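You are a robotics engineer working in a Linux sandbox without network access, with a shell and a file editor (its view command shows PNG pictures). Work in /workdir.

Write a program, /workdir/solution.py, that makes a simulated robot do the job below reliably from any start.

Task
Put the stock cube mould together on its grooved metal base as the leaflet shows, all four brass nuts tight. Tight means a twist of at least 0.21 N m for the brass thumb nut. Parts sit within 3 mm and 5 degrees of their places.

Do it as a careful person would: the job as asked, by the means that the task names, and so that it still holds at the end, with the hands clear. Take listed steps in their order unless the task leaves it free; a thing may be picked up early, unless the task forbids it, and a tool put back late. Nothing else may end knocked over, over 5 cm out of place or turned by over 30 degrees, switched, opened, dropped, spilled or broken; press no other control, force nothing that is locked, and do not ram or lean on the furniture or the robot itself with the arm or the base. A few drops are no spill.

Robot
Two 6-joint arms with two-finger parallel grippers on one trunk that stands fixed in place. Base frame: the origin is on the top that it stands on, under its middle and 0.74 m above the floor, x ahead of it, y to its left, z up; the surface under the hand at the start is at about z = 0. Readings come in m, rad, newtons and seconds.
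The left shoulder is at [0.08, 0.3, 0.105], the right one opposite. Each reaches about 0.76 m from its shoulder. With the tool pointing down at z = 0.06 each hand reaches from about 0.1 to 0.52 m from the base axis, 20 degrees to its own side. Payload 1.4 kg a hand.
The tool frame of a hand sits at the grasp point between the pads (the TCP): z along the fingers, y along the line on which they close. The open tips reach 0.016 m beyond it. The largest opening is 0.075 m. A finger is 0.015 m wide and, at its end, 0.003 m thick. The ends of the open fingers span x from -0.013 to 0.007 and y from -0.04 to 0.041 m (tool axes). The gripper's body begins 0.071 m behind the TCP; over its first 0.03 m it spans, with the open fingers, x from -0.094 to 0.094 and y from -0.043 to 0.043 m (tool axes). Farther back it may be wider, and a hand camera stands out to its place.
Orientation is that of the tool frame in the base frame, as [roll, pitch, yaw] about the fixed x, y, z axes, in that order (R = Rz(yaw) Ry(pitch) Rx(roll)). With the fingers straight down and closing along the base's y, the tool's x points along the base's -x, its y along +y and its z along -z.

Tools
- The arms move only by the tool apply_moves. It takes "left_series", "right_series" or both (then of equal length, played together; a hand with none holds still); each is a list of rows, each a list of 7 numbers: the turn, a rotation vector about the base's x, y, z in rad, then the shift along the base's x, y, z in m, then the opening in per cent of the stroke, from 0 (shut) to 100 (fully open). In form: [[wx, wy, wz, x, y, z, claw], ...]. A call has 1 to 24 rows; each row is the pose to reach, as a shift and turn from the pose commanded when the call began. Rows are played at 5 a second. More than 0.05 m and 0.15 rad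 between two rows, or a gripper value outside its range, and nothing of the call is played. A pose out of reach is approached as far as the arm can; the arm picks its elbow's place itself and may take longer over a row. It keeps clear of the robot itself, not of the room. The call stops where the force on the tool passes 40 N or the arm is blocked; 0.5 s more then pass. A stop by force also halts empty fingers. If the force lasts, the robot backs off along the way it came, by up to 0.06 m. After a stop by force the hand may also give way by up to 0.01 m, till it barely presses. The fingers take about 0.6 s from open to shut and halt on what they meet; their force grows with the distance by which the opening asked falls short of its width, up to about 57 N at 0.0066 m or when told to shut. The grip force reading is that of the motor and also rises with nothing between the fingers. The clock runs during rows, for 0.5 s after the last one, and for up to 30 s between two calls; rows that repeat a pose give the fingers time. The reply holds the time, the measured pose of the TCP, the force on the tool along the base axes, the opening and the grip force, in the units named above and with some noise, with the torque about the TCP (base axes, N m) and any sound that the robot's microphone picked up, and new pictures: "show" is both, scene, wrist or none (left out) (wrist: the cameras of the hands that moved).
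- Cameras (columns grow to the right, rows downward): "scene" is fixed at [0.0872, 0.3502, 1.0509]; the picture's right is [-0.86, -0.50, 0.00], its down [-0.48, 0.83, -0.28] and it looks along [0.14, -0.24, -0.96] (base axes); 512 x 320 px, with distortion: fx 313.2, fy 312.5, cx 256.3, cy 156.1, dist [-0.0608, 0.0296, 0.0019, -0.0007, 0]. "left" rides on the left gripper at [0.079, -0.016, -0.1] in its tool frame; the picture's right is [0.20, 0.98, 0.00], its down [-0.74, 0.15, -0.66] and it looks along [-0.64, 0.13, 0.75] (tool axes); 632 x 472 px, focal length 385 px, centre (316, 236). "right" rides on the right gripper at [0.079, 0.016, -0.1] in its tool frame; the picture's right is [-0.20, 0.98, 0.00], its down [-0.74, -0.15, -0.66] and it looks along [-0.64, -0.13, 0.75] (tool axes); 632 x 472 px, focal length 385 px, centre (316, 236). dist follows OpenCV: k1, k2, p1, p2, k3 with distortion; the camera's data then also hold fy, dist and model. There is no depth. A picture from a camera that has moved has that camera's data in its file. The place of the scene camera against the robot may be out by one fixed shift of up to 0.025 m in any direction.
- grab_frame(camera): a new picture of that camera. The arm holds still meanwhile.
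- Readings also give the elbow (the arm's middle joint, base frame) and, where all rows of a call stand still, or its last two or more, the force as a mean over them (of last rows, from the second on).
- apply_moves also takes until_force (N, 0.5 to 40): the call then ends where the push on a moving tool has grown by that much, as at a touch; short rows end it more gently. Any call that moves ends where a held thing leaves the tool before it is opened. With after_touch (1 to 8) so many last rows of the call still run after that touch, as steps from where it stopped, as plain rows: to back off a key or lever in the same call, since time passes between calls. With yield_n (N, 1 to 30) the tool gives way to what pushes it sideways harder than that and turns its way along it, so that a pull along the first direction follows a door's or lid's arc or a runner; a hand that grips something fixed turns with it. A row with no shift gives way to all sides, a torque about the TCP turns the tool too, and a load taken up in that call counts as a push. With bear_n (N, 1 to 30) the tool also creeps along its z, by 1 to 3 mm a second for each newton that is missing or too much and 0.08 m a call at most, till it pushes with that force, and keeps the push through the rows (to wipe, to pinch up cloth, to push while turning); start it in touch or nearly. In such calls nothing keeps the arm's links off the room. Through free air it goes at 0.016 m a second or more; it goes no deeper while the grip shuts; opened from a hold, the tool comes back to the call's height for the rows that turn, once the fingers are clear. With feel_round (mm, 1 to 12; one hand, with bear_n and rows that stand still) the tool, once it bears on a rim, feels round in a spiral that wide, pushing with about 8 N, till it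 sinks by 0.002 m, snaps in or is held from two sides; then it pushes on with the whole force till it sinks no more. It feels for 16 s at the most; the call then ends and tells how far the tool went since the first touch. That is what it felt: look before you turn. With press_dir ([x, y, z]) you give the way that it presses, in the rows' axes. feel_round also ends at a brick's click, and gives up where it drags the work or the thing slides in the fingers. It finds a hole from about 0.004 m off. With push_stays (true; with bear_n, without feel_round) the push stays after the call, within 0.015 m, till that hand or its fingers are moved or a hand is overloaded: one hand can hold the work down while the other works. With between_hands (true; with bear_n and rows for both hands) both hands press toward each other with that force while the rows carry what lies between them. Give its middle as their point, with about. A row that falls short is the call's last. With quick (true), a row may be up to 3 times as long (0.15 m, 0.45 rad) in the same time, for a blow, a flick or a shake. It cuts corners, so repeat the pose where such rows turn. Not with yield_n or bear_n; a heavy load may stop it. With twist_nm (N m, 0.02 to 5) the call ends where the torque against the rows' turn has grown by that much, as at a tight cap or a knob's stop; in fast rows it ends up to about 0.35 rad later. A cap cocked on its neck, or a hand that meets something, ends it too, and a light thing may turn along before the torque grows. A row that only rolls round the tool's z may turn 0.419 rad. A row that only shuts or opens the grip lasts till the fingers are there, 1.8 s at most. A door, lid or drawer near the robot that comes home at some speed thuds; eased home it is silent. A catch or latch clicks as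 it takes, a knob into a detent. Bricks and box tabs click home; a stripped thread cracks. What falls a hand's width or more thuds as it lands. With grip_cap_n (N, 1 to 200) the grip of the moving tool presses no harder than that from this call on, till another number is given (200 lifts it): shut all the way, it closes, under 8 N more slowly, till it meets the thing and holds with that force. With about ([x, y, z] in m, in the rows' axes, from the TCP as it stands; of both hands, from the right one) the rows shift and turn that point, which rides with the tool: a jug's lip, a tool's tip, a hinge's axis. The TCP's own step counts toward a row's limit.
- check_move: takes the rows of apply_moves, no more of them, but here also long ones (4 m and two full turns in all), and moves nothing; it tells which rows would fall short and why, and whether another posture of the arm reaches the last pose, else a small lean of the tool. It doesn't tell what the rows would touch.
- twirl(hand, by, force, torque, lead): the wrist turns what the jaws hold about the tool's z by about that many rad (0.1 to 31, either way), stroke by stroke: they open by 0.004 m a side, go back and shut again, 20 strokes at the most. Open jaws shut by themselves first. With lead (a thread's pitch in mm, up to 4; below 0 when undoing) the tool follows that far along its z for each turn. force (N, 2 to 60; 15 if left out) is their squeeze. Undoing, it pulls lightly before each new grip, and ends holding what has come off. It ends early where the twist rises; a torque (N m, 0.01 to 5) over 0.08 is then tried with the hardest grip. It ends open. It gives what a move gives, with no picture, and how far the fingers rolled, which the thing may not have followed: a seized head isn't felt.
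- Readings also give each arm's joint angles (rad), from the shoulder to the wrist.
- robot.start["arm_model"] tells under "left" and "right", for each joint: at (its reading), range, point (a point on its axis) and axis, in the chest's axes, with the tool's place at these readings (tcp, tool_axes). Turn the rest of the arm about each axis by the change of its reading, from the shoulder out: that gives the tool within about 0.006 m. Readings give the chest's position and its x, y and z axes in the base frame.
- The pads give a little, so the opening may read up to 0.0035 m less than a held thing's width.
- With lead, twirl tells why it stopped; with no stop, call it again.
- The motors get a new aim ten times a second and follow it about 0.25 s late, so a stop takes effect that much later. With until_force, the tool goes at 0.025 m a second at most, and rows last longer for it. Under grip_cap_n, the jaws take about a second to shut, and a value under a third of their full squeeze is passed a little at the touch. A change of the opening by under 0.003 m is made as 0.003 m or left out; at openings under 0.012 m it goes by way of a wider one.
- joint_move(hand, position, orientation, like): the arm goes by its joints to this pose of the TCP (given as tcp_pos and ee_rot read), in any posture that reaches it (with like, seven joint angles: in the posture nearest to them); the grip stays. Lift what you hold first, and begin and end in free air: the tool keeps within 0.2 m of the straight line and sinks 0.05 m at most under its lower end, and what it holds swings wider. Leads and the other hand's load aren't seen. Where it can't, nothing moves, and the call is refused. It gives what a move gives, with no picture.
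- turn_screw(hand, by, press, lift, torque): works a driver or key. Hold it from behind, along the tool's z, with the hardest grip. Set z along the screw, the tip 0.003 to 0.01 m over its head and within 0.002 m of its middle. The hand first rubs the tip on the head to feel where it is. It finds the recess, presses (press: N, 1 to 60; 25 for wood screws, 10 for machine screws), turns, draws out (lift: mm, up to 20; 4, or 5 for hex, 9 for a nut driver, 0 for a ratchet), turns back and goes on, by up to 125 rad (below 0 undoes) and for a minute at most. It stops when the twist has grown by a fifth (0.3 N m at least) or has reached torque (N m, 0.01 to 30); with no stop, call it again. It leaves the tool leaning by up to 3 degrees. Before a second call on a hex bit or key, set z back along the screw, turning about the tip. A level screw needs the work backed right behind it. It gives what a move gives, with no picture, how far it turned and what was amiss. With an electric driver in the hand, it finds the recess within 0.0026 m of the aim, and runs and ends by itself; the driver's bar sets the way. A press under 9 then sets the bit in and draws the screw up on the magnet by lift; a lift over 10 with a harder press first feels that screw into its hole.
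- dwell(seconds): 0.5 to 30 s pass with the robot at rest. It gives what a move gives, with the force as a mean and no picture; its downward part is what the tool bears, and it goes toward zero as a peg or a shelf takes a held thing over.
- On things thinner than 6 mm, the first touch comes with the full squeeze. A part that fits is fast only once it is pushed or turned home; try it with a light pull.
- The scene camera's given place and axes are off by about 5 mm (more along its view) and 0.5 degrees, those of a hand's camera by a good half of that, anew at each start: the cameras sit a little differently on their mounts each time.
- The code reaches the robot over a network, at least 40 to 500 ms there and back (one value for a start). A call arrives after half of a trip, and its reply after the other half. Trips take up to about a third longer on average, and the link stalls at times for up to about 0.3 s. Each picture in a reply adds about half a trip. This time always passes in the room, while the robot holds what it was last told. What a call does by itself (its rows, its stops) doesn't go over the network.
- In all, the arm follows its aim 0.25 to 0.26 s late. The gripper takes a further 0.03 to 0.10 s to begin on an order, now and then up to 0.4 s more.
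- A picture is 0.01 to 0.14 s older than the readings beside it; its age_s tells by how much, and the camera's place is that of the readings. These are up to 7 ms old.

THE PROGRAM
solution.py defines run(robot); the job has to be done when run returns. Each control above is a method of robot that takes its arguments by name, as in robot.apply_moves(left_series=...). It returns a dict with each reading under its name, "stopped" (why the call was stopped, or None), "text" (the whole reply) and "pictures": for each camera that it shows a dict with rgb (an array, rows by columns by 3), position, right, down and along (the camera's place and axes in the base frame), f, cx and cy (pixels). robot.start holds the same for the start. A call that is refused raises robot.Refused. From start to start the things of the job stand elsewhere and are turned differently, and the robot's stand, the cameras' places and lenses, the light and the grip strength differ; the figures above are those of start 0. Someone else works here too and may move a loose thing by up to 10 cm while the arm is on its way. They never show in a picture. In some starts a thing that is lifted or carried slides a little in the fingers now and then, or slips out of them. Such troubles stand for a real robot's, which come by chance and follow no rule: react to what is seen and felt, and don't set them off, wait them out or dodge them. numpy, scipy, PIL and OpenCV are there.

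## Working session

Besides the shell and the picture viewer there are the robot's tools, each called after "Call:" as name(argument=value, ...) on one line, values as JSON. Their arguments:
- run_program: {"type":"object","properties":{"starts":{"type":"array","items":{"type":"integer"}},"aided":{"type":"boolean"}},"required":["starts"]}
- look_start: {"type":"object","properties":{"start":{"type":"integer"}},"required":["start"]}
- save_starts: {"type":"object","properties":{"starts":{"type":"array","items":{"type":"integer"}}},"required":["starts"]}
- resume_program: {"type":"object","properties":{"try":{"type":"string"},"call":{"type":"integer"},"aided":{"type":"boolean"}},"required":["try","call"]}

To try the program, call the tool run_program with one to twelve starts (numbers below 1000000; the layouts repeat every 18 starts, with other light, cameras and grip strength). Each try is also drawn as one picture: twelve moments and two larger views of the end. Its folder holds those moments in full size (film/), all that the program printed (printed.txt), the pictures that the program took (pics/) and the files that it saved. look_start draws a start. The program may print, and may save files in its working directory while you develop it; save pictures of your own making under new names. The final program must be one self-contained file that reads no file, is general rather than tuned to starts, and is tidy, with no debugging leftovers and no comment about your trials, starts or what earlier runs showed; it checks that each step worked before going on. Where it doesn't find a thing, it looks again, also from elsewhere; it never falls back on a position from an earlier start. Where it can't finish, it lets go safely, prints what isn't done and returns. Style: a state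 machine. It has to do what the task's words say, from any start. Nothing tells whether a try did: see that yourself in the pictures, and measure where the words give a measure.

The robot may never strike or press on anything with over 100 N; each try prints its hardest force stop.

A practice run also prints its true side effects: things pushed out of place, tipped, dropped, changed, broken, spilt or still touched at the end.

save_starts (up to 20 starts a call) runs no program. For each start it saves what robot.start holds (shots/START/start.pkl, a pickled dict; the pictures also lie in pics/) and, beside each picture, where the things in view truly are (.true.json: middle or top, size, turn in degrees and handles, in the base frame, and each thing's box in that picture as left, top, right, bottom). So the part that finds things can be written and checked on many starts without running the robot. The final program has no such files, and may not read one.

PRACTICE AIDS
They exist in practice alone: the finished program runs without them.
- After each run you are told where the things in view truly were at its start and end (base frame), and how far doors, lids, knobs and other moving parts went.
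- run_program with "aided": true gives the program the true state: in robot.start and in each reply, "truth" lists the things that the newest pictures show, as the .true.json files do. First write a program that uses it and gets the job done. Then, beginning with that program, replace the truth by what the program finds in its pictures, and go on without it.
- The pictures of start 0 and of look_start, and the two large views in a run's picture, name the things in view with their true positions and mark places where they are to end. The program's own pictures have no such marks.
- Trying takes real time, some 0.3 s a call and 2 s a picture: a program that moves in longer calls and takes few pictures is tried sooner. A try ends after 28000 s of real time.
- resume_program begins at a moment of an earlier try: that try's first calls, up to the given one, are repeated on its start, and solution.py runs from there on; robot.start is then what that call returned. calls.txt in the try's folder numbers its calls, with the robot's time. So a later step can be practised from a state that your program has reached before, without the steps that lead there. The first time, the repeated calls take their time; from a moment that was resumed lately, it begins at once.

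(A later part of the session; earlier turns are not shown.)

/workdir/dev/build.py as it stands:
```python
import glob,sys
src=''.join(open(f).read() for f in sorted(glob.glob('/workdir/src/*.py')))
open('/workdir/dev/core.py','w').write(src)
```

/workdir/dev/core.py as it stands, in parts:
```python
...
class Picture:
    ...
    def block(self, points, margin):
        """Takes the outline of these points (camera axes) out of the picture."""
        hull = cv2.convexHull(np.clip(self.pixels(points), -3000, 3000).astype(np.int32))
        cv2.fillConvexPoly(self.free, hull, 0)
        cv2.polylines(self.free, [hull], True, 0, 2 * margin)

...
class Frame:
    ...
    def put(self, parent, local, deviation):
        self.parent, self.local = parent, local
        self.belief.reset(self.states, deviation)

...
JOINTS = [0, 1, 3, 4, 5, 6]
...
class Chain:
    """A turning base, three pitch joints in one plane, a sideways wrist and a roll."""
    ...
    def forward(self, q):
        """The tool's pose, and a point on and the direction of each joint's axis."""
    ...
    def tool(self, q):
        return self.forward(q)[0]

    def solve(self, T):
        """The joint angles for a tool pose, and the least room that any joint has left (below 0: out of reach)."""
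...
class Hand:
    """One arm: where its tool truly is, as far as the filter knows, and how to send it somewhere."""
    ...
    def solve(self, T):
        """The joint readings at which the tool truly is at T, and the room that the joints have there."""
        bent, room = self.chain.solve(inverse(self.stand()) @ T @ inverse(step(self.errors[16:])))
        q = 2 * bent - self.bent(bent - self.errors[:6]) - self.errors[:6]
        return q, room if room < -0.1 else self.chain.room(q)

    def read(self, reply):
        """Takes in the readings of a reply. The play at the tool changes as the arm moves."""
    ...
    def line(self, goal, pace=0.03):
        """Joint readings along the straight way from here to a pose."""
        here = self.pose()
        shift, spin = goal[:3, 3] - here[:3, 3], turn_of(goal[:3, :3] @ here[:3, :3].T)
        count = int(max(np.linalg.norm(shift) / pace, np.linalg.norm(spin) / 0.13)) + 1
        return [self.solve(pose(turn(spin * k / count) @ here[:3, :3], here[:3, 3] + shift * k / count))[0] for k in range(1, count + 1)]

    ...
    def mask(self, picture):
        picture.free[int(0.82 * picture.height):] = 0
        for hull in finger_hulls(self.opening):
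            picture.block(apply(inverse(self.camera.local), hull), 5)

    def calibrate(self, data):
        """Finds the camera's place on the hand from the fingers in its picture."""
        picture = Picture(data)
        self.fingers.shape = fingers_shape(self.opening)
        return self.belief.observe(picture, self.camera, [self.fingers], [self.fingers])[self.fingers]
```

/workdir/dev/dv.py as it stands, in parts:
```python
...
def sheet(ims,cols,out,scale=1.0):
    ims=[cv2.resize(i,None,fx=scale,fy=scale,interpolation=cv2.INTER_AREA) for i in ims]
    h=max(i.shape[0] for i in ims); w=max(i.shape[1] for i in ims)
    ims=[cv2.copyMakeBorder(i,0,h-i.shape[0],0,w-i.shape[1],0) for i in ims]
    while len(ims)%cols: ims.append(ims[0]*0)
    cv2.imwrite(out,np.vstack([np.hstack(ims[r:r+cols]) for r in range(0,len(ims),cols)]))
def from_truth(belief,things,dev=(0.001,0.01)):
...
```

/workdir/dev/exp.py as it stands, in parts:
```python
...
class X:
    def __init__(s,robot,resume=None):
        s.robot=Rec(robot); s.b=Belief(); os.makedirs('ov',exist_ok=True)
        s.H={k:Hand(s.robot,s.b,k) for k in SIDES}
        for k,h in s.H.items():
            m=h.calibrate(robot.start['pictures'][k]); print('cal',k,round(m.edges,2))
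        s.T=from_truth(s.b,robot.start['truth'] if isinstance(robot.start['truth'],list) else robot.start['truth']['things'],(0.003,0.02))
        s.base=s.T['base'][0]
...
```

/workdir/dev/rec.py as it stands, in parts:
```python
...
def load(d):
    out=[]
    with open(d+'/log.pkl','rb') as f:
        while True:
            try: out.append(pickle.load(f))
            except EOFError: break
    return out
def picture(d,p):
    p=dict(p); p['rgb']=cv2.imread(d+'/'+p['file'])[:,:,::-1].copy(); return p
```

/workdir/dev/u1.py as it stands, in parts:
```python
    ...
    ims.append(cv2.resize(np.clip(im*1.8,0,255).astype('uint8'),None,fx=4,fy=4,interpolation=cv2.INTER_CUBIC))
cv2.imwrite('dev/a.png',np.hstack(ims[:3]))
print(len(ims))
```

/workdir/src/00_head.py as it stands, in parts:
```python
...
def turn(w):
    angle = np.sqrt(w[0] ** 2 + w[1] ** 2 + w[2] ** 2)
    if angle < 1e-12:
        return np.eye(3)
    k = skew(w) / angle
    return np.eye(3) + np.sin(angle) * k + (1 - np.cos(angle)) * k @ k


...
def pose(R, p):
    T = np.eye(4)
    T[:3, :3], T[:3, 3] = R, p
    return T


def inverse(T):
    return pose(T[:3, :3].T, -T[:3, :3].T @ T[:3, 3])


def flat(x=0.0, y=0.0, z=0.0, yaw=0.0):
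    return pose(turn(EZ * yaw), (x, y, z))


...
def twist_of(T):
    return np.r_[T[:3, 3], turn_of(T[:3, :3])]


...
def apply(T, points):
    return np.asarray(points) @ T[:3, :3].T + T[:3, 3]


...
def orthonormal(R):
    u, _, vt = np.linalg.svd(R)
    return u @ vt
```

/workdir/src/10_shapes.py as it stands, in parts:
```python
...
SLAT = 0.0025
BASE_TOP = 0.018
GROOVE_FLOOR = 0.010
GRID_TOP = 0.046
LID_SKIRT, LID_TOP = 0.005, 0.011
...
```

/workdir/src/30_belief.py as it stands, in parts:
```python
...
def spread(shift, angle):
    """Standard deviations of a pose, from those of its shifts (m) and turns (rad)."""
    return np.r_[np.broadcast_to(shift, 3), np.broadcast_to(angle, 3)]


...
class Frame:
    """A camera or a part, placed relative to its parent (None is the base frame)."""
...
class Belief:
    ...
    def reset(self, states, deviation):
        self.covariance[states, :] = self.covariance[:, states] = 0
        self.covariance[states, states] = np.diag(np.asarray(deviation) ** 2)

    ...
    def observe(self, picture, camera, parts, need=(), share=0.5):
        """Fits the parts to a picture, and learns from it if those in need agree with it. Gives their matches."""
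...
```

```bash
cd /workdir && sed -i 's/^BASE_TOP = 0.018/BASE_TOP = 0.020/; s/^GROOVE_FLOOR = 0.010/GROOVE_FLOOR = 0.012/; s/^GRID_TOP = 0.046/GRID_TOP = 0.048/' src/10_shapes.py && python3 dev/build.py && cat > dev/u3.py <<'E'
import sys; sys.path.insert(0,'dev')
from dv import *; import rec
np.set_printoptions(precision=1,suppress=True,linewidth=200,formatter={'float':lambda v:f'{v:6.1f}'})
L=rec.load(sys.argv[1]); st=L[0][3]; side='left'; ch=Chain(st,side)
def rd(r): return pose(Rotation.from_euler("xyz", r[side + "_ee_rot"]).as_matrix(), r[side + "_tcp_pos"])
C=rd(st); pq=pc=ch.solve(C)[0]
a,b=map(int,sys.argv[2:4])
for n,name,kw,r,dt in L[1:]:
    if name!='apply_moves': continue
    row=np.array(kw[side+'_series'][-1]); C=pose(turn(row[:3])@C[:3,:3],C[:3,3]+row[3:6])
    c=ch.solve(C)[0]; q=ch.solve(rd(r))[0]
    if a<=n<=b: print(f'{n:3d}',len(kw[side+'_series']),'dc',np.clip((c-pc)*1000,-99,99),'dq',np.clip((q-pq)*1000,-99,99),'e',(c-q)*1000)
    pq,pc=q,c
E
python3 dev/u3.py runs/006_start0 11 36; python3 dev/u3.py runs/006_start0 62 86
```

```text
 11 22 dc [  99.0   99.0  -99.0   33.1   -3.6   99.0] dq [  99.0   99.0  -99.0   58.7   -1.8   99.0] e [   0.8    5.1   12.9  -18.0    6.7    3.7]
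 12 1 dc [   0.0    0.0    0.0    0.0    0.0    0.0] dq [  -0.4    0.2    0.9   -1.2   -0.0   -0.4] e [   1.2    4.9   11.9  -16.8    6.7    4.1]
 13 3 dc [  17.4   17.7   99.0  -99.0  -23.3   22.9] dq [  15.8   15.4   99.0  -99.0   -6.3   22.8] e [   2.9    7.2   12.6  -16.6  -10.2    4.3]
 14 1 dc [   0.0    0.0    0.0    0.0    0.0    0.0] dq [   0.0    0.0    0.0    0.0    0.0    0.0] e [   2.9    7.2   12.6  -16.6  -10.2    4.3]
 15 1 dc [   0.3    2.0    0.1    0.0   -6.1    0.0] dq [   0.1    5.2   -0.0    0.3   -4.7    0.1] e [   3.1    4.0   12.7  -16.9  -11.6    4.1]
 16 1 dc [   0.0    0.0    0.0    0.0    0.0    0.0] dq [   0.0    0.0    0.0    0.0    0.0    0.0] e [   3.1    4.0   12.7  -16.9  -11.6    4.1]
 17 1 dc [   1.0    2.8   31.1  -37.8   -0.8    0.6] dq [  -0.4    0.7   36.7  -40.9   -2.8   -0.4] e [   4.5    6.1    7.0  -13.8   -9.6    5.2]
 18 1 dc [   0.0    0.0    0.0    0.0    0.0    0.0] dq [  -0.3   -0.3   -0.1    0.4   -0.0   -0.3] e [   4.8    6.4    7.1  -14.2   -9.6    5.5]
 19 1 dc [   1.4    0.0   -0.0   -1.6   -0.0   -0.4] dq [   0.3    0.3    0.1   -0.4    0.0    0.3] e [   5.8    6.1    7.0  -15.4   -9.6    4.8]
 20 1 dc [   1.0   -0.0    0.0   -1.4    0.0   -0.0] dq [   0.0    0.0    0.0    0.0    0.0    0.0] e [   6.9    6.1    7.0  -16.8   -9.6    4.8]
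 21 1 dc [   1.0    0.0   -0.0   -1.4    0.0   -0.0] dq [   2.0    3.8   -1.9    0.7    1.0    0.0] e [   5.9    2.3    8.9  -19.0  -10.6    4.7]
 22 1 dc [   0.0  -11.0    0.0   -0.2   -0.2   -0.0] dq [   1.8   -3.1    4.2   -8.7    0.2   -0.2] e [   4.0   -5.5    4.7  -10.4  -11.0    4.9]
 23 1 dc [  -9.0    0.0  -10.2   22.2   -1.6    0.0] dq [  -5.1    2.1   -1.7    1.3   -0.8   -1.1] e [   0.2   -7.7   -3.9   10.4  -11.7    6.0]
 24 1 dc [  12.3    0.0   -3.4    5.8    0.0    0.6] dq [   6.2   -1.4   -0.1    2.4   -0.4    2.2] e [   6.3   -6.3   -7.2   13.8  -11.3    4.3]
 25 1 dc [   0.0    0.0    0.0    0.0    0.0    0.0] dq [   0.9    0.9   -0.3   -1.5   -1.8   -1.1] e [   5.4   -7.3   -6.9   15.3   -9.5    5.4]
 26 1 dc [ -13.7    0.0   -3.4    6.1    0.0    0.0] dq [  -6.3    0.3   -2.1   11.4   -1.1   -0.3] e [  -2.0   -7.6   -8.2   10.0   -8.4    5.7]
 27 1 dc [   0.9   -0.0   -1.2  -19.9    0.0    0.0] dq [   0.9    0.8   -3.2   -0.7    0.3    0.9] e [  -2.0   -8.3   -6.2   -9.3   -8.7    4.8]
 28 1 dc [  -0.0   -0.0    0.0   -0.5   -0.0  -15.7] dq [  -0.1   -0.6   -0.2   -1.3    0.9   -5.1] e [  -1.9   -7.8   -6.1   -8.5   -9.6   -5.7]
 29 1 dc [   0.0    0.0    0.0   -0.8   -1.0   19.6] dq [  -0.8   -0.8    1.2   -2.1   -3.6    4.2] e [  -1.0   -7.0   -7.3   -7.2   -7.0    9.7]
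 30 1 dc [   0.0    0.0    0.0    0.0    0.0    0.0] dq [  -0.8    0.3    0.5   -0.5   -2.3   -0.8] e [  -0.2   -7.2   -7.8   -6.7   -4.7   10.5]
 31 1 dc [  -0.0    0.0   -0.0   -3.6   21.5   -0.7] dq [   1.3   -1.1   -0.1   -2.0   10.3    1.3] e [  -1.5   -6.1   -7.6   -8.4    6.6    8.5]
 32 1 dc [   0.0   12.2   -0.2    0.0  -19.0    1.3] dq [  -0.8    2.5   -1.4    0.8   -5.3   -0.8] e [  -0.7    3.6   -6.4   -9.3   -7.1   10.6]
 33 2 dc [   1.3    7.2   25.6  -21.2   19.2    0.5] dq [   0.3   -0.6   10.3  -18.7    4.2    0.3] e [   0.4   11.5    8.9  -11.7    7.9   10.8]
 34 1 dc [   0.0    0.0    0.0    0.0    0.0    0.0] dq [   0.4   -0.2    0.2   -0.0    0.0    0.4] e [  -0.1   11.6    8.7  -11.7    7.9   10.4]
 35 3 dc [   1.1   12.7   27.3  -32.4    0.9    2.0] dq [   0.4    1.7    5.7   -8.0   -8.5    3.5] e [   0.6   22.6   30.4  -36.1   17.3    8.9]
 36 1 dc [   0.0    0.0    0.0    0.0    0.0    0.0] dq [   0.5   -0.4    1.7   -2.1   -1.8    0.5] e [   0.1   23.0   28.7  -34.0   19.1    8.3]
 62 1 dc [   0.0    0.3    0.0   -0.1    0.1  -18.6] dq [   1.1   -0.7    2.1   -1.4   -0.0   -5.9] e [   7.4   15.1    2.5   -9.6   -4.9   -6.1]
 63 1 dc [   0.0    0.0    0.0    0.0    0.0    0.0] dq [   0.0    0.0    0.0    0.0    0.0    0.0] e [   7.4   15.1    2.5   -9.6   -4.9   -6.1]
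 64 1 dc [  -9.0   10.1   23.0  -31.7    0.3    0.7] dq [  -1.2   16.9   18.0  -27.1    0.0   -2.3] e [  -0.4    8.3    7.5  -14.2   -4.7   -3.1]
 65 1 dc [   0.0    0.0    0.0    0.0    0.0    0.0] dq [  -1.3    1.5   -1.9    2.3   -0.8   -1.3] e [   0.9    6.8    9.4  -16.5   -3.9   -1.8]
 66 1 dc [  -1.0  -20.2    6.7   -7.5    0.1    0.0] dq [  -0.2   -1.8    7.8   -9.3    0.3    1.9] e [   0.1  -11.6    8.4  -14.6   -4.1   -3.6]
 67 1 dc [  -0.0   -4.3    0.0    0.0    0.0   -0.8] dq [   0.3   -1.3    1.7   -2.2    0.8    0.3] e [  -0.2  -14.6    6.7  -12.4   -4.9   -4.7]
 68 1 dc [   0.0   -4.7    0.7   -0.0   -0.7    0.0] dq [  -2.8   -4.8    2.0   -3.3   -1.8   -1.8] e [   2.7  -14.4    5.4   -9.1   -3.8   -2.9]
 69 1 dc [   8.2   -0.6   -0.0   12.5    0.0    0.0] dq [   6.1    1.4   -1.8    2.0    1.5    1.1] e [   4.8  -16.4    7.2    1.3   -5.3   -4.1]
 70 1 dc [ -12.1   -1.0    0.0    2.1    0.0    0.0] dq [  -6.3    1.3   -0.6    1.5    0.2   -1.3] e [  -1.1  -18.8    7.9    1.8   -5.4   -2.8]
 71 1 dc [  11.0   -1.6    0.0    0.9   -0.6    0.0] dq [   5.7   -2.3    2.3   -2.2   -0.2    0.7] e [   4.3  -18.0    5.5    5.0   -5.8   -3.5]
 72 1 dc [   0.0    0.0    0.0    0.0    0.0    0.0] dq [   0.0    0.0    0.0    0.0    0.0    0.0] e [   4.3  -18.0    5.5    5.0   -5.8   -3.5]
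 73 1 dc [ -11.9   -3.2   -0.0   -0.4   -2.1    0.0] dq [  -5.9   -3.9    2.9    0.3   -1.9   -1.9] e [  -1.8  -17.2    2.6    4.3   -6.0   -1.6]
 74 1 dc [  13.0   -0.0   -8.4    0.8    0.0   16.6] dq [   5.3   -1.5   -0.1    0.7    0.5   11.3] e [   6.0  -15.7   -5.7    4.4   -6.5    3.7]
 75 1 dc [ -10.1    0.0   -0.7    0.0    0.0  -23.6] dq [  -3.9    0.9   -1.1    1.2   -0.4   -6.9] e [  -0.2  -16.6   -5.2    3.2   -6.0  -13.0]
 76 1 dc [  11.6    0.0   -1.1   -0.0    0.0   -0.8] dq [   6.2    0.5   -0.6    0.2   -0.0   -5.8] e [   5.1  -17.1   -5.7    3.0   -6.0   -8.1]
 77 1 dc [ -12.7   -0.0   -0.3    0.0    0.0   21.2] dq [  -4.9   -0.1   -0.7   -0.2    0.4    7.1] e [  -2.6  -17.0   -5.2    3.2   -6.4    6.1]
 78 1 dc [   0.0    0.0   -0.5   -0.0   -0.7  -19.5] dq [   0.1   -0.3    0.0    0.3   -0.0   -4.9] e [  -2.7  -16.7   -5.8    2.9   -7.1   -8.5]
 79 1 dc [   0.0    0.0    0.0    0.0    0.0    0.0] dq [   0.0    0.0    0.0    0.0    0.0    0.0] e [  -2.7  -16.7   -5.8    2.9   -7.1   -8.5]
 80 1 dc [  -0.7   13.8   -1.1    0.0    0.0   18.7] dq [  -0.7    0.4   -0.5    1.0   -0.3    4.3] e [  -2.7   -3.3   -6.4    1.8   -6.7    5.9]
 81 1 dc [  -0.0    0.7   -1.5   -0.0    0.0  -18.0] dq [   0.3   -0.3    0.0   -0.6    0.3   -6.7] e [  -3.1   -2.3   -7.9    2.4   -7.1   -5.4]
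 82 1 dc [   0.0    0.6   -1.0    0.0    0.0   21.4] dq [   0.6   -0.0    0.0   -0.1    0.1   11.6] e [  -3.7   -1.6   -8.9    2.5   -7.2    4.4]
 83 1 dc [  -0.8    0.7   -0.9    0.0    0.0  -22.9] dq [  -0.5    0.4   -1.3    1.0   -0.1   -9.5] e [  -4.0   -1.3   -8.5    1.5   -7.1   -9.1]
 84 1 dc [   0.0    0.9   -0.8    0.0    0.0   19.3] dq [  -0.1   -0.6   -0.1   -1.2    0.8    4.9] e [  -3.9    0.2   -9.2    2.7   -7.9    5.4]
 85 2 dc [   1.2    7.1   26.5  -35.9    1.5   -0.8] dq [   1.0    1.1    5.8  -18.1   -0.8   -0.9] e [  -3.7    6.2   11.5  -15.1   -5.5    5.4]
 86 1 dc [   0.0    0.0    0.0    0.0    0.0    0.0] dq [  -0.5   -0.3    0.4   -0.1   -0.0   -0.5] e [  -3.2    6.5   11.1  -15.0   -5.5    6.0]
```

```bash
cd /workdir && cat > dev/u4.py <<'E'
import sys,json; sys.path.insert(0,'dev')
from dv import *; import rec
np.set_printoptions(precision=1,suppress=True,linewidth=200,formatter={'float':lambda v:f'{v:6.1f}'})
D=sys.argv[1]; L=rec.load(D); st=dict(L[0][3]); st['pictures']={c:rec.picture(D,p) for c,p in st['pictures'].items()}
class R: start=st
side='left'; b=Belief(); h=Hand(R,b,side); h.calibrate(st['pictures'][side]); ch=h.chain
base=from_truth(b,st['truth'],(0.001,0.005))['base'][0]
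cam=Frame(b)
C=h.reading; a,e=map(int,sys.argv[2:4]); first=True
for n,name,kw,r,dt in L[1:]:
    if name!='apply_moves': continue
    row=np.array(kw[side+'_series'][-1]); C=pose(turn(row[:3])@C[:3,:3],C[:3,3]+row[3:6]); h.read(r)
    if a<=n<=e and r['pictures']:
        pic=Picture(rec.picture(D,r['pictures'][side])); h.mask(pic)
        pic.block(apply(inverse(h.camera.local),[(x,y,z) for x in(-.09,.09) for y in(-.003,.003) for z in (0,.036)]),4)
        if first: b.observe(pic,h.camera,[base]); first=False; b.reset(base.states,np.zeros(6)+1e-6)
        cam.put(None,h.camera.pose(),spread(0.004,0.015))
        m=b.observe(pic,cam,[base])[base]
        T=cam.pose()@inverse(h.camera.local); qv=h.solve(T)[0]
        print(f'{n:3d} {m.edges:.2f}','vis-read',(qv-h.q)*1000,'tcp',(T[:3,3]-h.pose()[:3,3])*1000,'e',(ch.solve(C)[0]-h.q)*1000,round(r['pictures'][side].get('age_s',0),2))
E
OMP_NUM_THREADS=1 python3 dev/u4.py runs/006_start0 12 38;OMP_NUM_THREADS=1 python3 dev/u4.py runs/006_start0 59 90; OMP_NUM_THREADS=1 python3 dev/u4.py runs/006_start0 156 182; python3 - <<'E'
import sys; sys.path.insert(0,'/workdir/dev'); import rec
L=rec.load('/workdir/runs/006_start0')
for n in (23,24,25): print(L[n][3]['text'][:700]); print()
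E
```

```text
 12 0.84 vis-read [  -0.7   -0.4    0.4   -0.3   -0.7   -1.0] tcp [   0.0    0.1    0.0] e [   1.2    4.9   11.9  -16.8    6.7    4.1] 0.03
 14 0.85 vis-read [  -0.8   -1.5    2.7   -2.8    3.4   -0.7] tcp [   0.3    0.7   -0.3] e [   2.9    7.2   12.6  -16.6  -10.2    4.3] 0.04
 16 0.84 vis-read [  -0.7   -1.1    1.4   -1.9    3.6   -0.6] tcp [   0.5    0.7   -0.1] e [   3.1    4.0   12.7  -16.9  -11.6    4.1] 0.04
 18 0.83 vis-read [   0.4    1.6   -1.5    0.4    6.0   -0.5] tcp [   0.6    0.6   -0.3] e [   4.8    6.4    7.1  -14.2   -9.6    5.5] 0.03
 25 0.83 vis-read [   0.2    0.8    0.7   -2.1    5.8    0.4] tcp [   0.7    0.7   -0.6] e [   5.4   -7.3   -6.9   15.3   -9.5    5.4] 0.04
 30 0.84 vis-read [   5.8   -0.0    0.5   -0.3    5.8   -0.9] tcp [  -0.7   -0.6   -0.4] e [  -0.2   -7.2   -7.8   -6.7   -4.7   10.5] 0.04
 34 0.84 vis-read [   4.8    0.8   -1.5    0.8    2.5   -0.6] tcp [  -0.5   -1.0    0.0] e [  -0.1   11.6    8.7  -11.7    7.9   10.4] 0.05
 36 0.83 vis-read [   1.5   -1.6   -0.1    0.5    0.2   -0.8] tcp [  -0.3   -0.4    0.5] e [   0.1   23.0   28.7  -34.0   19.1    8.3] 0.04
 38 0.83 vis-read [   1.4    0.0   -4.0    4.7   -1.1   -1.1] tcp [  -0.3   -0.6    1.0] e [   1.9   38.0   42.3  -49.3   37.7    4.4] 0.04
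 59 0.79 vis-read [  -0.2    0.0   -0.1    0.1   -0.2   -0.1] tcp [   0.0    0.0    0.0] e [   8.0   10.9   10.6  -16.6   -5.0   10.7] 0.03
 61 0.75 vis-read [  -2.8    1.7   -3.1    3.1   -2.5    0.4] tcp [   0.4    0.4    0.3] e [   8.4   14.1    4.6  -11.0   -5.1    6.5] 0.03
 63 0.74 vis-read [   0.3    1.8   -2.5    2.3    1.4    0.9] tcp [   0.2    0.1   -0.0] e [   7.4   15.1    2.5   -9.6   -4.9   -6.1] 0.03
 65 0.74 vis-read [   2.0    1.2   -2.2    2.2    0.8    1.0] tcp [  -0.2   -0.5    0.1] e [   0.9    6.8    9.4  -16.5   -3.9   -1.8] 0.04
 72 0.74 vis-read [  -0.3    3.8   -3.3    2.2    0.9   -0.2] tcp [   0.4    0.1   -0.5] e [   4.3  -18.0    5.5    5.0   -5.8   -3.5] 0.05
 79 0.74 vis-read [   2.4    3.0   -2.5    2.2   -2.5    1.9] tcp [  -0.5   -1.1   -0.2] e [  -2.7  -16.7   -5.8    2.9   -7.1   -8.5] 0.05
 86 0.72 vis-read [   4.9    0.8   -1.7    2.3    1.4   -0.4] tcp [  -0.9   -1.2    0.1] e [  -3.2    6.5   11.1  -15.0   -5.5    6.0] 0.04
 88 0.73 vis-read [   2.6    1.8   -3.6    3.8   -3.5   -2.1] tcp [  -0.7   -1.3    0.4] e [   0.2   19.0   21.4  -25.6   17.1    2.7] 0.05
 90 0.73 vis-read [  -2.6    0.9   -4.8    5.6   -8.1    2.5] tcp [   0.1   -0.5    1.2] e [   5.1   31.6   33.4  -36.1   48.6   -4.5] 0.05
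156 0.72 vis-read [  -0.2    0.0    0.0   -0.0   -0.2   -0.1] tcp [   0.0    0.0    0.0] e [   4.3    2.3   13.4  -16.0    4.9   10.7] 0.04
158 0.66 vis-read [  -1.6    5.2   -6.9    5.2   -1.5    0.6] tcp [   0.7    0.2   -0.2] e [   4.7   20.8   -7.4    1.0    6.8    7.2] 0.03
160 0.65 vis-read [  -2.3    5.7   -7.2    5.2   -2.4    3.4] tcp [   0.9    0.2   -0.3] e [   4.4   10.1    5.4  -11.5    7.5   -2.1] 0.04
167 0.62 vis-read [  -0.6    7.2   -6.3    4.2   -1.5    3.2] tcp [   0.6   -0.2   -1.1] e [   2.9  -16.6    2.5   -4.5    8.3   -1.4] 0.05
170 0.62 vis-read [   1.6    7.5   -6.5    3.9   -1.6    2.3] tcp [   0.2   -1.0   -1.1] e [  -3.1  -17.6    3.1   -5.1   -4.3   -4.2] 0.05
178 0.61 vis-read [  -3.1    5.3   -6.9    4.7   -1.5    1.0] tcp [   1.1    0.7   -0.2] e [   4.9    8.2   14.0  -12.4   -6.1   -1.8] 0.04
180 0.61 vis-read [  -2.8    4.6   -7.9    5.9   -1.5   -0.3] tcp [   1.0    0.5    0.3] e [   1.6   25.7   26.3  -17.0   -7.7   11.4] 0.05
182 0.63 vis-read [  -1.4    3.8   -9.5    6.8   -2.4   -0.8] tcp [   0.9   -0.2    1.0] e [   0.1   47.1   41.8  -29.0  -10.3    9.0] 0.04
clock: 29.3
left_tcp_pos: [0.3277, 0.117, 0.0587]
left_ee_rot: [-3.135, 0.002, -1.621]
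left_force: [0.0, -1.1, -0.1]
left_ft_torque: [0.02, -0.05, -0.02]
left_opening: 0.004
left_grasp_force: 57.2
left_joint angles: [0.478, 0.148, 0.0, 1.93, 1.058, 1.574, 1.998]
left_elbow: [0.1121, 0.2729, 0.3658]
right_tcp_pos: [0.3982, -0.2945, 0.1261]
right_ee_rot: [3.129, -0.031, -3.142]
right_force: [-0.6, 0.2, 0.0]
right_ft_torque: [-0.02, 0.0, -0.02]
right_opening: 0.075
right_grasp_force: 0.0
right_joint angles: [0.009, 0.464, 0.0, 1.251, 1.457, 1.559, 0.01]
right_elbow: [0.198, -0.2989, 0.341]
left joints allow a turn about the tool's z of: [4.189, 0.0]
chest position: [0.0001, -0.0, 0.105]
chest a

clock: 30.1
left_tcp_pos: [0.3262, 0.1155, 0.0591]
left_ee_rot: [-3.136, 0.002, -1.625]
left_force: [0.8, 0.0, -1.1]
left_ft_torque: [-0.01, -0.06, 0.02]
left_opening: 0.004
left_grasp_force: 57.2
left_joint angles: [0.483, 0.148, 0.0, 1.93, 1.058, 1.574, 2.0]
left_elbow: [0.1121, 0.2729, 0.3658]
right_tcp_pos: [0.3982, -0.2945, 0.1261]
right_ee_rot: [3.129, -0.031, -3.142]
right_force: [0.5, 0.2, -0.2]
right_ft_torque: [0.01, 0.0, -0.02]
right_opening: 0.075
right_grasp_force: 0.0
right_joint angles: [0.009, 0.464, 0.0, 1.251, 1.457, 1.559, 0.01]
right_elbow: [0.198, -0.2989, 0.341]
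left joints allow a turn about the tool's z of: [4.189, 0.0]
chest position: [0.0001, -0.0, 0.105]
chest axes

clock: 30.9
left_tcp_pos: [0.3262, 0.1148, 0.059]
left_ee_rot: [-3.136, 0.0, -1.627]
left_force: [0.8, -0.9, -0.7]
left_mean force: [0.9, 0.04, -0.45]
left_ft_torque: [0.01, -0.07, -0.03]
left_opening: 0.004
left_grasp_force: 56.6
left_joint angles: [0.485, 0.148, 0.0, 1.93, 1.058, 1.574, 2.0]
left_elbow: [0.1121, 0.2719, 0.366]
right_tcp_pos: [0.3982, -0.2945, 0.1261]
right_ee_rot: [3.129, -0.031, -3.142]
right_force: [-0.3, 0.8, 0.2]
right_mean force: [0.18, -0.32, 0.06]
right_ft_torque: [-0.01, 0.01, -0.02]
right_opening: 0.075
right_grasp_force: 0.0
right_joint angles: [0.009, 0.464, 0.0, 1.251, 1.457, 1.559, 0.01]
right_elbow: [0.198, -0.2989, 0.341]
left joints allow a turn about the t
```

```bash
cd /workdir && cat > dev/u5.py <<'E'
import sys,json; sys.path.insert(0,'dev')
from dv import *; import rec
np.set_printoptions(precision=1,suppress=True,linewidth=200,formatter={'float':lambda v:f'{v:6.2f}'})
D=sys.argv[1]; L=rec.load(D); st=L[0][3]; side='left'; ch=Chain(st,side)
def rd(r): return pose(Rotation.from_euler("xyz", r[side + "_ee_rot"]).as_matrix(), r[side + "_tcp_pos"])
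def place(d): return pose(orthonormal(np.array([d["right"], d["down"], d["along"]], float).T), d["position"])
print(L[25][3]['left_joint angles'],L[25][3]['left_tcp_pos'],L[25][3]['left_ee_rot'],L[25][3]['pictures'], list(L[25][3].keys()))
print(st['arm_model']['left']['at'],st['arm_model']['left']['range'])
M=inverse(ch.tool(np.array(st[side+'_joint angles'])[JOINTS]))@place(st['pictures'][side])
A=[];B=[];C=[]
for n,name,kw,r,dt in L[1:]:
    if name!='apply_moves': continue
    q=np.array(r[side+'_joint angles'])[JOINTS]; T=ch.tool(q)
    A.append(twist_of(inverse(T)@rd(r))*1000)
    if r['pictures']: B.append(twist_of(inverse(T)@place(r['pictures'][side])@inverse(M))*1000); C.append(twist_of(inverse(rd(r))@place(r['pictures'][side])@inverse(M))*1000)
for X in (A,B,C): print(np.mean(X,0),np.std(X,0))
print(np.mean([l[4] for l in L[1:] if l[3].get('pictures')]),np.mean([l[4] for l in L[1:] if not l[3].get('pictures')]))
E
OMP_NUM_THREADS=1 python3 dev/u5.py runs/006_start0
```

```text
[0.485, 0.148, 0.0, 1.93, 1.058, 1.574, 2.0] [0.3262, 0.1148, 0.059] [-3.136, 0.0, -1.627] {'left': {'position': array([  0.34,   0.04,   0.16]), 'right': array([ -0.99,  -0.15,  -0.01]), 'down': array([ -0.12,   0.74,   0.66]), 'along': array([ -0.09,   0.65,  -0.75]), 'f': 385.0, 'cx': 316.0, 'cy': 236.0, 'age_s': 0.04, 'file': 'im/0025_left.png'}} ['stopped', 'text', 'clock', 'left_tcp_pos', 'left_ee_rot', 'left_force', 'left_mean force', 'left_ft_torque', 'left_opening', 'left_grasp_force', 'left_joint angles', 'left_elbow', 'right_tcp_pos', 'right_ee_rot', 'right_force', 'right_mean force', 'right_ft_torque', 'right_opening', 'right_grasp_force', 'right_joint angles', 'right_elbow', "left joints allow a turn about the tool's z of", 'chest position', 'chest axes', 'truth', 'pictures']
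[0.00942, 0.44052, 0.0, 1.28561, 1.42244, 1.5598, 0.01326] [[-2.58309, 3.01942], [-1.53589, 2.05949], [0.0, 0.0], [0.03491, 3.05433], [-1.53589, 1.53589], [0.03491, 3.10669], [-2.05949, 2.05949]]
[  0.06   0.07   0.12  -0.01   0.01  -0.18] [  0.23   0.24   0.25   1.08   0.88   0.98]
[  0.04   0.10   0.19   1.37  -0.26  -1.52] [  0.21   0.20   0.23   0.82   0.73   0.84]
[ -0.03   0.02   0.07   1.42  -0.32  -1.42] [  0.15   0.16   0.15   0.60   0.66   0.64]
1.0759596127730149 1.1760276595751444
```

```bash
cd /workdir && sed -i 's/q=ch.solve(rd(r))\[0\]/q=np.array(r[side+"_joint angles"])[JOINTS]/; s/6.1f/5.1f/' dev/u3.py && python3 dev/u3.py runs/006_start0 1 135 | grep -v 'dc \[  0.0   0.0   0.0   0.0   0.0   0.0\] dq \[  0.0   0.0   0.0   0.0   0.0   0.0\]' | sed 's/\.0 / /g; s/  */ /g' | awk 'NR<=75'
```

```text
 1 11 dc [-99 -99 99 -99 17.9 99.0] dq [-99 -99 99 -99 15.9 99.0] e [ -1.9 -2.6 7.5 -10.1 2 9.7]
 2 1 dc [ 0 0 0 0 0 0.0] dq [ 0 0 0 0 0 -1.0] e [ -1.9 -2.6 7.5 -10.1 2 10.7]
 3 2 dc [ -6.4 26.1 99 -99 15.4 34.2] dq [ -7 18 99 -99 5 31.0] e [ -1.3 5.5 10.1 -11 12.4 13.9]
 4 1 dc [ 0 0 0 0 0 0.0] dq [ 0 2 0 0 2 4.0] e [ -1.3 3.5 10.1 -11 10.4 9.9]
 5 2 dc [ 11.3 26.5 86.7 -99 6.4 1.8] dq [ 7 20 88 -99 7 3.0] e [ 3 10 8.8 -12.4 9.8 8.8]
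 7 2 dc [ 0 0 0 0 0 0.0] dq [ 0 2 0 0 0 2.0] e [ 3 8 8.8 -12.4 9.8 6.8]
 9 3 dc [ -0.6 -54.5 -99 99 -0.7 0.1] dq [ 4 -29 -99 99 0 5.0] e [ -1.6 -17.6 -7.5 11.2 9.2 1.9]
 10 1 dc [ 0 0 0 0 0 0.0] dq [ 0 -2 0 2 0 0.0] e [ -1.6 -15.6 -7.5 9.2 9.2 1.9]
 11 22 dc [ 99 99 -99 33.1 -3.6 99.0] dq [ 99 99 -99 61 -2 99.0] e [ 1.5 5.7 13.2 -18.8 7.6 5.9]
 12 1 dc [ 0 0 0 0 0 0.0] dq [ 0 2 0 -2 0 0.0] e [ 1.5 3.7 13.2 -16.8 7.6 5.9]
 13 3 dc [ 17.4 17.7 99 -99 -23.3 22.9] dq [ 16 15 99 -99 -5 24.0] e [ 2.9 6.4 12.5 -16.3 -10.7 4.8]
 14 1 dc [ 0 0 0 0 0 0.0] dq [ 0 -1 0 0 0 0.0] e [ 2.9 7.4 12.5 -16.3 -10.7 4.8]
 15 1 dc [ 0.3 2 0.1 0 -6.1 0.0] dq [ 0 5 0 0 -5 0.0] e [ 3.2 4.5 12.7 -16.3 -11.8 4.8]
 17 1 dc [ 1 2.8 31.1 -37.8 -0.8 0.6] dq [ 0 2 35 -40 -2 0.0] e [ 4.1 5.2 8.7 -14.1 -10.6 5.4]
 19 1 dc [ 1.4 0 -0 -1.6 -0 -0.4] dq [ 0 0 0 0 0 0.0] e [ 5.5 5.2 8.7 -15.6 -10.6 5.0]
 20 1 dc [ 1 -0 0 -1.4 0 -0.0] dq [ 0 0 0 0 0 0.0] e [ 6.5 5.2 8.7 -17 -10.6 5.0]
 21 1 dc [ 1 0 -0 -1.4 0 -0.0] dq [ 2 3 0 0 0 0.0] e [ 5.6 2.2 8.7 -18.5 -10.6 5.0]
 22 1 dc [ 0 -11 0 -0.2 -0.2 -0.0] dq [ 1 -2 1 -7 0 0.0] e [ 4.6 -6.8 7.7 -11.6 -10.8 5.0]
 23 1 dc [ -9 0 -10.2 22.2 -1.6 0.0] dq [ -5 0 0 2 -2 -2.0] e [ 0.6 -6.8 -2.5 8.5 -10.4 7.0]
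 24 1 dc [ 12.3 0 -3.4 5.8 0 0.6] dq [ 5 0 0 0 0 2.0] e [ 7.9 -6.8 -5.9 14.3 -10.4 5.5]
 25 1 dc [ 0 0 0 0 0 0.0] dq [ 2 0 0 0 0 0.0] e [ 5.9 -6.8 -5.9 14.3 -10.4 5.5]
 26 1 dc [-13.7 0 -3.4 6.1 0 0.0] dq [ -5 0 -1 10 -1 0.0] e [ -2.8 -6.8 -8.3 10.4 -9.4 5.5]
 27 1 dc [ 0.9 -0 -1.2 -19.9 0 0.0] dq [ 0 0 -4 0 0 2.0] e [ -1.9 -6.8 -5.5 -9.5 -9.4 3.5]
 28 1 dc [ -0 -0 0 -0.5 -0 -15.7] dq [ 0 0 0 -2 0 -7.0] e [ -1.9 -6.8 -5.5 -8.1 -9.4 -5.1]
 29 1 dc [ 0 0 0 -0.8 -1 19.6] dq [ -2 0 0 -1 -4 3.0] e [ 0.1 -6.8 -5.5 -7.8 -6.3 11.4]
 31 1 dc [ -0 0 -0 -3.6 21.5 -0.7] dq [ 0 0 0 -2 7 0.0] e [ 0.1 -6.8 -5.5 -9.5 8.2 10.7]
 32 1 dc [ 0 12.2 -0.2 0 -19 1.3] dq [ 0 2 0 0 -3 2.0] e [ 0.1 3.4 -5.7 -9.5 -7.9 10.0]
 33 2 dc [ 1.3 7.2 25.6 -21.2 19.2 0.5] dq [ 2 0 11 -18 5 0.0] e [ -0.5 10.7 8.9 -12.6 6.3 10.5]
 34 1 dc [ 0 0 0 0 0 0.0] dq [ 0 0 0 -1 -2 0.0] e [ -0.5 10.7 8.9 -11.6 8.3 10.5]
 35 3 dc [ 1.1 12.7 27.3 -32.4 0.9 2.0] dq [ 0 0 7 -7 -9 4.0] e [ 0.6 23.4 29.2 -37.1 18.3 8.4]
 36 1 dc [ 0 0 0 0 0 0.0] dq [ 0 0 0 -2 -1 0.0] e [ 0.6 23.4 29.2 -35.1 19.3 8.4]
 37 4 dc [ -0.8 15 29.8 -35.3 10.4 -2.4] dq [ -2 2 15 -19 -7 1.0] e [ 1.8 36.4 44 -51.3 36.7 5.0]
 39 2 dc [ 0 0 0 0 0 0.0] dq [ 0 23 30 -30 19 0.0] e [ 1.8 13.4 14 -21.3 17.7 5.0]
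 40 3 dc [ -0.8 -29.3 -99 99 2.3 -0.8] dq [ 0 -2 -77 99 9 -1.0] e [ 1 -14 -8 10.9 11.1 5.2]
 41 1 dc [ 0 0 0 0 0 0.0] dq [ 0 2 0 -2 0 0.0] e [ 1 -16 -8 12.9 11.1 5.2]
 42 22 dc [-99 -99 99 99 2 -99.0] dq [-99 -99 99 99 17 -99.0] e [ 0.9 -1.9 7 -8.9 -3.9 -2.9]
 44 2 dc [ 15.9 18.4 99 -99 -30.8 27.2] dq [ 9 5 99 -99 -26 14.0] e [ 7.8 11.5 7.6 -11.6 -8.8 10.3]
 46 1 dc [ 1.8 14.6 0 -0.6 26.5 -0.0] dq [ 5 16 0 1 9 5.0] e [ 4.6 10 7.6 -13.3 8.7 5.3]
 47 1 dc [ 0 0 0 -1.6 4.1 -12.4] dq [ 0 4 0 -3 0 -5.0] e [ 4.6 6 7.6 -11.9 12.9 -2.1]
 48 1 dc [-13.6 -0 0 -0.5 0 -1.4] dq [ -5 0 2 0 0 -2.0] e [ -4 6 5.6 -12.4 12.9 -1.5]
 50 2 dc [ 0.5 27.1 83.9 -99 -0.4 -1.1] dq [ -2 26 80 -99 0 -2.0] e [ -1.5 7.1 9.5 -12.6 12.5 -0.7]
 52 1 dc [ 0 0 0.6 0 5.2 0.0] dq [ 2 7 0 0 8 2.0] e [ -3.5 0.1 10.1 -12.6 9.7 -2.7]
 54 2 dc [ 0 0 0 0 0 0.0] dq [ 0 0 0 0 0 -2.0] e [ -3.5 0.1 10.1 -12.6 9.7 -0.7]
 56 3 dc [ 0.7 -53.5 -99 99 -1.9 0.7] dq [ 0 -39 -99 99 -2 4.0] e [ -2.8 -14.4 -9 15.3 9.8 -4.0]
 57 1 dc [ 0 0 0 0 0 0.0] dq [ 0 0 0 2 2 0.0] e [ -2.8 -14.4 -9 13.3 7.8 -4.0]
 58 20 dc [ 99 99 -99 48.9 -40.1 99.0] dq [ 99 99 -99 79 -28 99.0] e [ 8.6 11.3 11.3 -16.8 -4.3 11.9]
 60 3 dc [ 4.5 35.6 99 -99 0.6 -1.0] dq [ 4 33 99 -99 0 4.0] e [ 9.1 13.9 4 -10.7 -3.7 6.8]
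 62 1 dc [ 0 0.3 0 -0.1 0.1 -18.6] dq [ 1 0 0 0 0 -6.0] e [ 8.1 14.2 4 -10.7 -3.6 -5.7]
 64 1 dc [ -9 10.1 23 -31.7 0.3 0.7] dq [ -1 17 18 -27 2 -3.0] e [ 0.1 7.3 9 -15.4 -5.3 -2.0]
 66 1 dc [ -1 -20.2 6.7 -7.5 0.1 0.0] dq [ 0 -1 7 -8 0 0.0] e [ -0.9 -11.9 8.7 -14.9 -5.2 -2.0]
 67 1 dc [ -0 -4.3 0 0 0 -0.8] dq [ -2 0 0 0 0 0.0] e [ 1.1 -16.1 8.7 -14.9 -5.2 -2.9]
 68 1 dc [ 0 -4.7 0.7 -0 -0.7 0.0] dq [ -2 -4 1 -4 -2 0.0] e [ 3.1 -16.8 8.5 -10.9 -4 -2.9]
 69 1 dc [ 8.2 -0.6 -0 12.5 0 0.0] dq [ 5 -2 0 0 0 0.0] e [ 6.3 -15.4 8.5 1.6 -4 -2.9]
 70 1 dc [-12.1 -1 0 2.1 0 0.0] dq [ -5 2 0 2 2 0.0] e [ -0.8 -18.4 8.5 1.6 -6 -2.9]
 71 1 dc [ 11 -1.6 0 0.9 -0.6 0.0] dq [ 5 -2 0 0 -2 0.0] e [ 5.3 -18 8.5 2.5 -4.5 -2.9]
 73 1 dc [-11.9 -3.2 -0 -0.4 -2.1 0.0] dq [ -5 -3 6 0 -1 -2.0] e [ -1.7 -18.2 2.5 2.1 -5.6 -0.9]
 74 1 dc [ 13 -0 -8.4 0.8 0 16.6] dq [ 5 -2 -2 0 1 12.0] e [ 6.4 -16.2 -4 2.9 -6.6 3.7]
 75 1 dc [-10.1 0 -0.7 0 0 -23.6] dq [ -3 2 0 0 0 -7.0] e [ -0.7 -18.2 -4.7 2.9 -6.6 -12.9]
 76 1 dc [ 11.6 0 -1.1 -0 0 -0.8] dq [ 5 -2 0 0 0 -5.0] e [ 5.8 -16.2 -5.7 2.9 -6.6 -8.7]
 77 1 dc [-12.7 -0 -0.3 0 0 21.2] dq [ -5 0 0 0 0 5.0] e [ -1.8 -16.2 -6 2.9 -6.6 7.5]
 78 1 dc [ 0 0 -0.5 -0 -0.7 -19.5] dq [ 2 0 0 0 0 -3.0] e [ -3.8 -16.2 -6.6 2.9 -7.3 -9.0]
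 80 1 dc [ -0.7 13.8 -1.1 0 0 18.7] dq [ -2 0 -2 2 -1 3.0] e [ -2.6 -2.3 -5.7 0.9 -6.3 6.7]
 81 1 dc [ -0 0.7 -1.5 -0 0 -18.0] dq [ 0 0 0 0 1 -6.0] e [ -2.6 -1.7 -7.1 0.9 -7.3 -5.2]
 82 1 dc [ 0 0.6 -1 0 0 21.4] dq [ 2 0 0 0 0 12.0] e [ -4.6 -1.1 -8.1 0.9 -7.3 4.2]
 83 1 dc [ -0.8 0.7 -0.9 0 0 -22.9] dq [ -2 0 0 0 -1 -11.0] e [ -3.4 -0.4 -9 0.9 -6.3 -7.8]
 84 1 dc [ 0 0.9 -0.8 0 0 19.3] dq [ 0 0 -2 -2 1 5.0] e [ -3.4 0.5 -7.8 2.9 -7.3 6.5]
 85 2 dc [ 1.2 7.1 26.5 -35.9 1.5 -0.8] dq [ 2 0 7 -18 0 0.0] e [ -4.2 7.7 11.7 -15 -5.7 5.7]
 86 1 dc [ 0 0 0 0 0 0.0] dq [ -2 2 0 0 0 0.0] e [ -2.2 5.7 11.7 -15 -5.7 5.7]
 87 4 dc [ 1 12.2 31.7 -33.4 2.9 1.6] dq [ -2 0 21 -22 -21 2.0] e [ 0.8 17.8 22.4 -26.4 18.2 5.4]
 89 4 dc [ 1.9 15.4 19.9 -23.2 22.4 -22.1] dq [ -3 2 11 -14 -8 -12.0] e [ 5.7 31.2 31.3 -35.6 48.6 -4.8]
 90 1 dc [ 0 0 0 0 0 0.0] dq [ 1 -2 0 0 0 0.0] e [ 4.7 33.2 31.3 -35.6 48.6 -4.8]
 91 2 dc [ 0 0 0 0 0 0.0] dq [ 0 16 16 -12 33 0.0] e [ 4.7 17.2 15.3 -23.6 15.6 -4.8]
 92 3 dc [ -0.8 -37 -99 99 15.8 1.7] dq [ 0 -4 -83 99 24 0.0] e [ 3.9 -15.8 -9.7 15 7.4 -3.1]
 93 1 dc [ 0 0 0 0 0 0.0] dq [ 0 -2 0 1 0 0.0] e [ 3.9 -13.8 -9.7 14 7.4 -3.1]
 94 20 dc [-99 -99 99 99 -11.7 -99.0] dq [-99 -99 99 99 7 -99.0] e [ -8.4 -0.6 11 -10.9 -11.3 -11.1]
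```

```bash
cd /workdir && cat > dev/u6.py <<'E'
import sys,json; sys.path.insert(0,'dev')
from dv import *; import rec
import matplotlib; matplotlib.use('Agg'); import matplotlib.pyplot as plt
np.set_printoptions(precision=2,suppress=True,linewidth=200)
D=sys.argv[1]; L=rec.load(D); st=L[0][3]; side='left'; ch=Chain(st,side)
def rd(r): return pose(Rotation.from_euler("xyz", r[side + "_ee_rot"]).as_matrix(), r[side + "_tcp_pos"])
C=rd(st); E=[];TT=[]
for n,name,kw,r,dt in L[1:]:
    if name!='apply_moves': continue
    row=np.array(kw[side+'_series'][-1]); C=pose(turn(row[:3])@C[:3,:3],C[:3,3]+row[3:6])
    q=np.array(r[side+'_joint angles'])[JOINTS]; T,P,A=ch.forward(q)
    J=np.c_[np.cross(A,T[:3,3]-P),A]
    E.append(ch.solve(C)[0]-q); TT.append(J@np.r_[r.get(side+'_mean force',r[side+'_force']),r[side+'_ft_torque']])
E=np.array(E);TT=np.array(TT)
f,ax=plt.subplots(2,3,figsize=(13,7))
for j in range(6):
    ax.flat[j].plot(E[:,j]*1000,-TT[:,j],'.'); ax.flat[j].grid(); ax.flat[j].set_title(str(np.polyfit(E[:,j],-TT[:,j],1)))
plt.tight_layout(); plt.savefig('dev/a.png',dpi=80)
E
OMP_NUM_THREADS=1 python3 dev/u6.py runs/006_start0
```

```text
Traceback (most recent call last):
  File "/workdir/dev/u6.py", line 3, in <module>
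    import matplotlib; matplotlib.use('Agg'); import matplotlib.pyplot as plt
    ^^^^^^^^^^^^^^^^^
ModuleNotFoundError: No module named 'matplotlib'
```

View /workdir/dev/a.png

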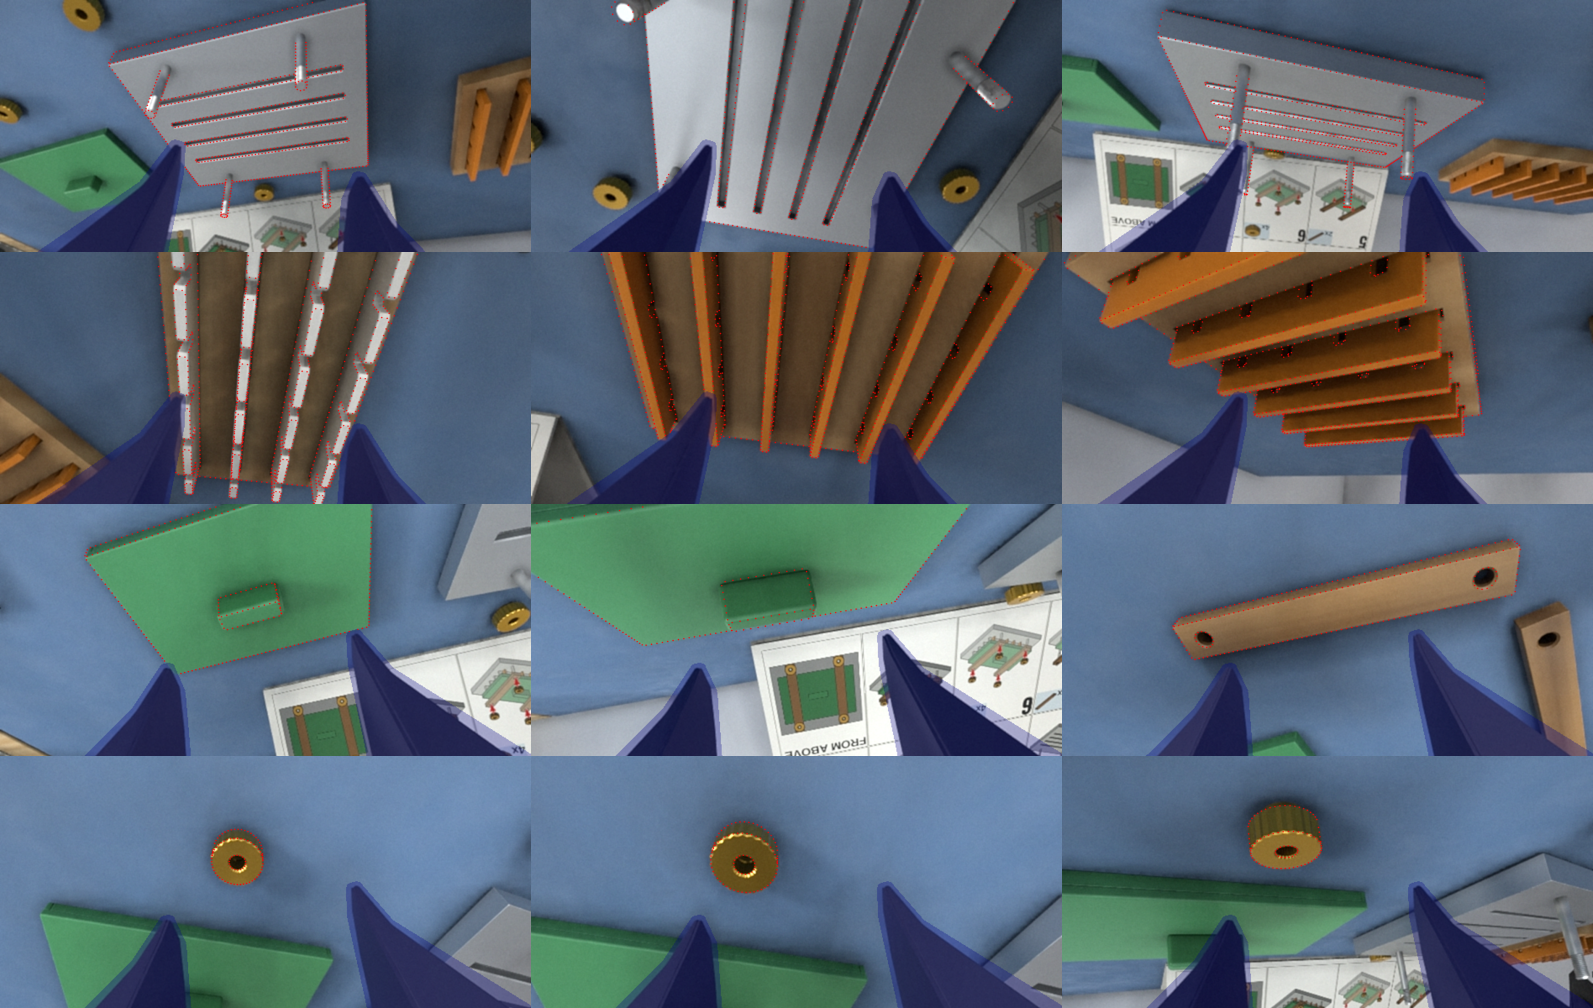

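```bash
cd /workdir && cat >> dev/dv.py <<'E'
def plot(x,y,title='',w=420,h=300,line=False):
    x,y=np.asarray(x,float),np.asarray(y,float); im=np.full((h,w,3),255,np.uint8)
    X=lambda v:(40+(v-x.min())/(np.ptp(x)+1e-9)*(w-50)); Y=lambda v:(h-20-(v-y.min())/(np.ptp(y)+1e-9)*(h-45))
    cv2.line(im,(int(X(0)),0),(int(X(0)),h),(200,200,200)); cv2.line(im,(0,int(Y(0))),(w,int(Y(0))),(200,200,200))
    P=np.c_[X(x),Y(y)].astype(np.int32)
    if line: cv2.polylines(im,[P],False,(0,150,0))
    for p in P: cv2.circle(im,tuple(map(int,p)),2,(200,0,0),-1)
    for t,p in ((title,(60,14)),(f'{y.max():.3g}',(0,28)),(f'{y.min():.3g}',(0,h-20)),(f'{x.min():.3g}',(40,h-4)),(f'{x.max():.3g}',(w-45,h-4))): cv2.putText(im,t,p,0,.42,(0,0,0))
    return im
E
sed -i '/matplotlib/d; /^f,ax/,$d' dev/u6.py; cat >> dev/u6.py <<'E'
sheet([plot(E[:,j]*1000,-TT[:,j],str(np.polyfit(E[:,j],-TT[:,j],1))) for j in range(6)],3,'dev/a.png')
E
OMP_NUM_THREADS=1 python3 dev/u6.py runs/006_start0
```

```text
(no output)
```

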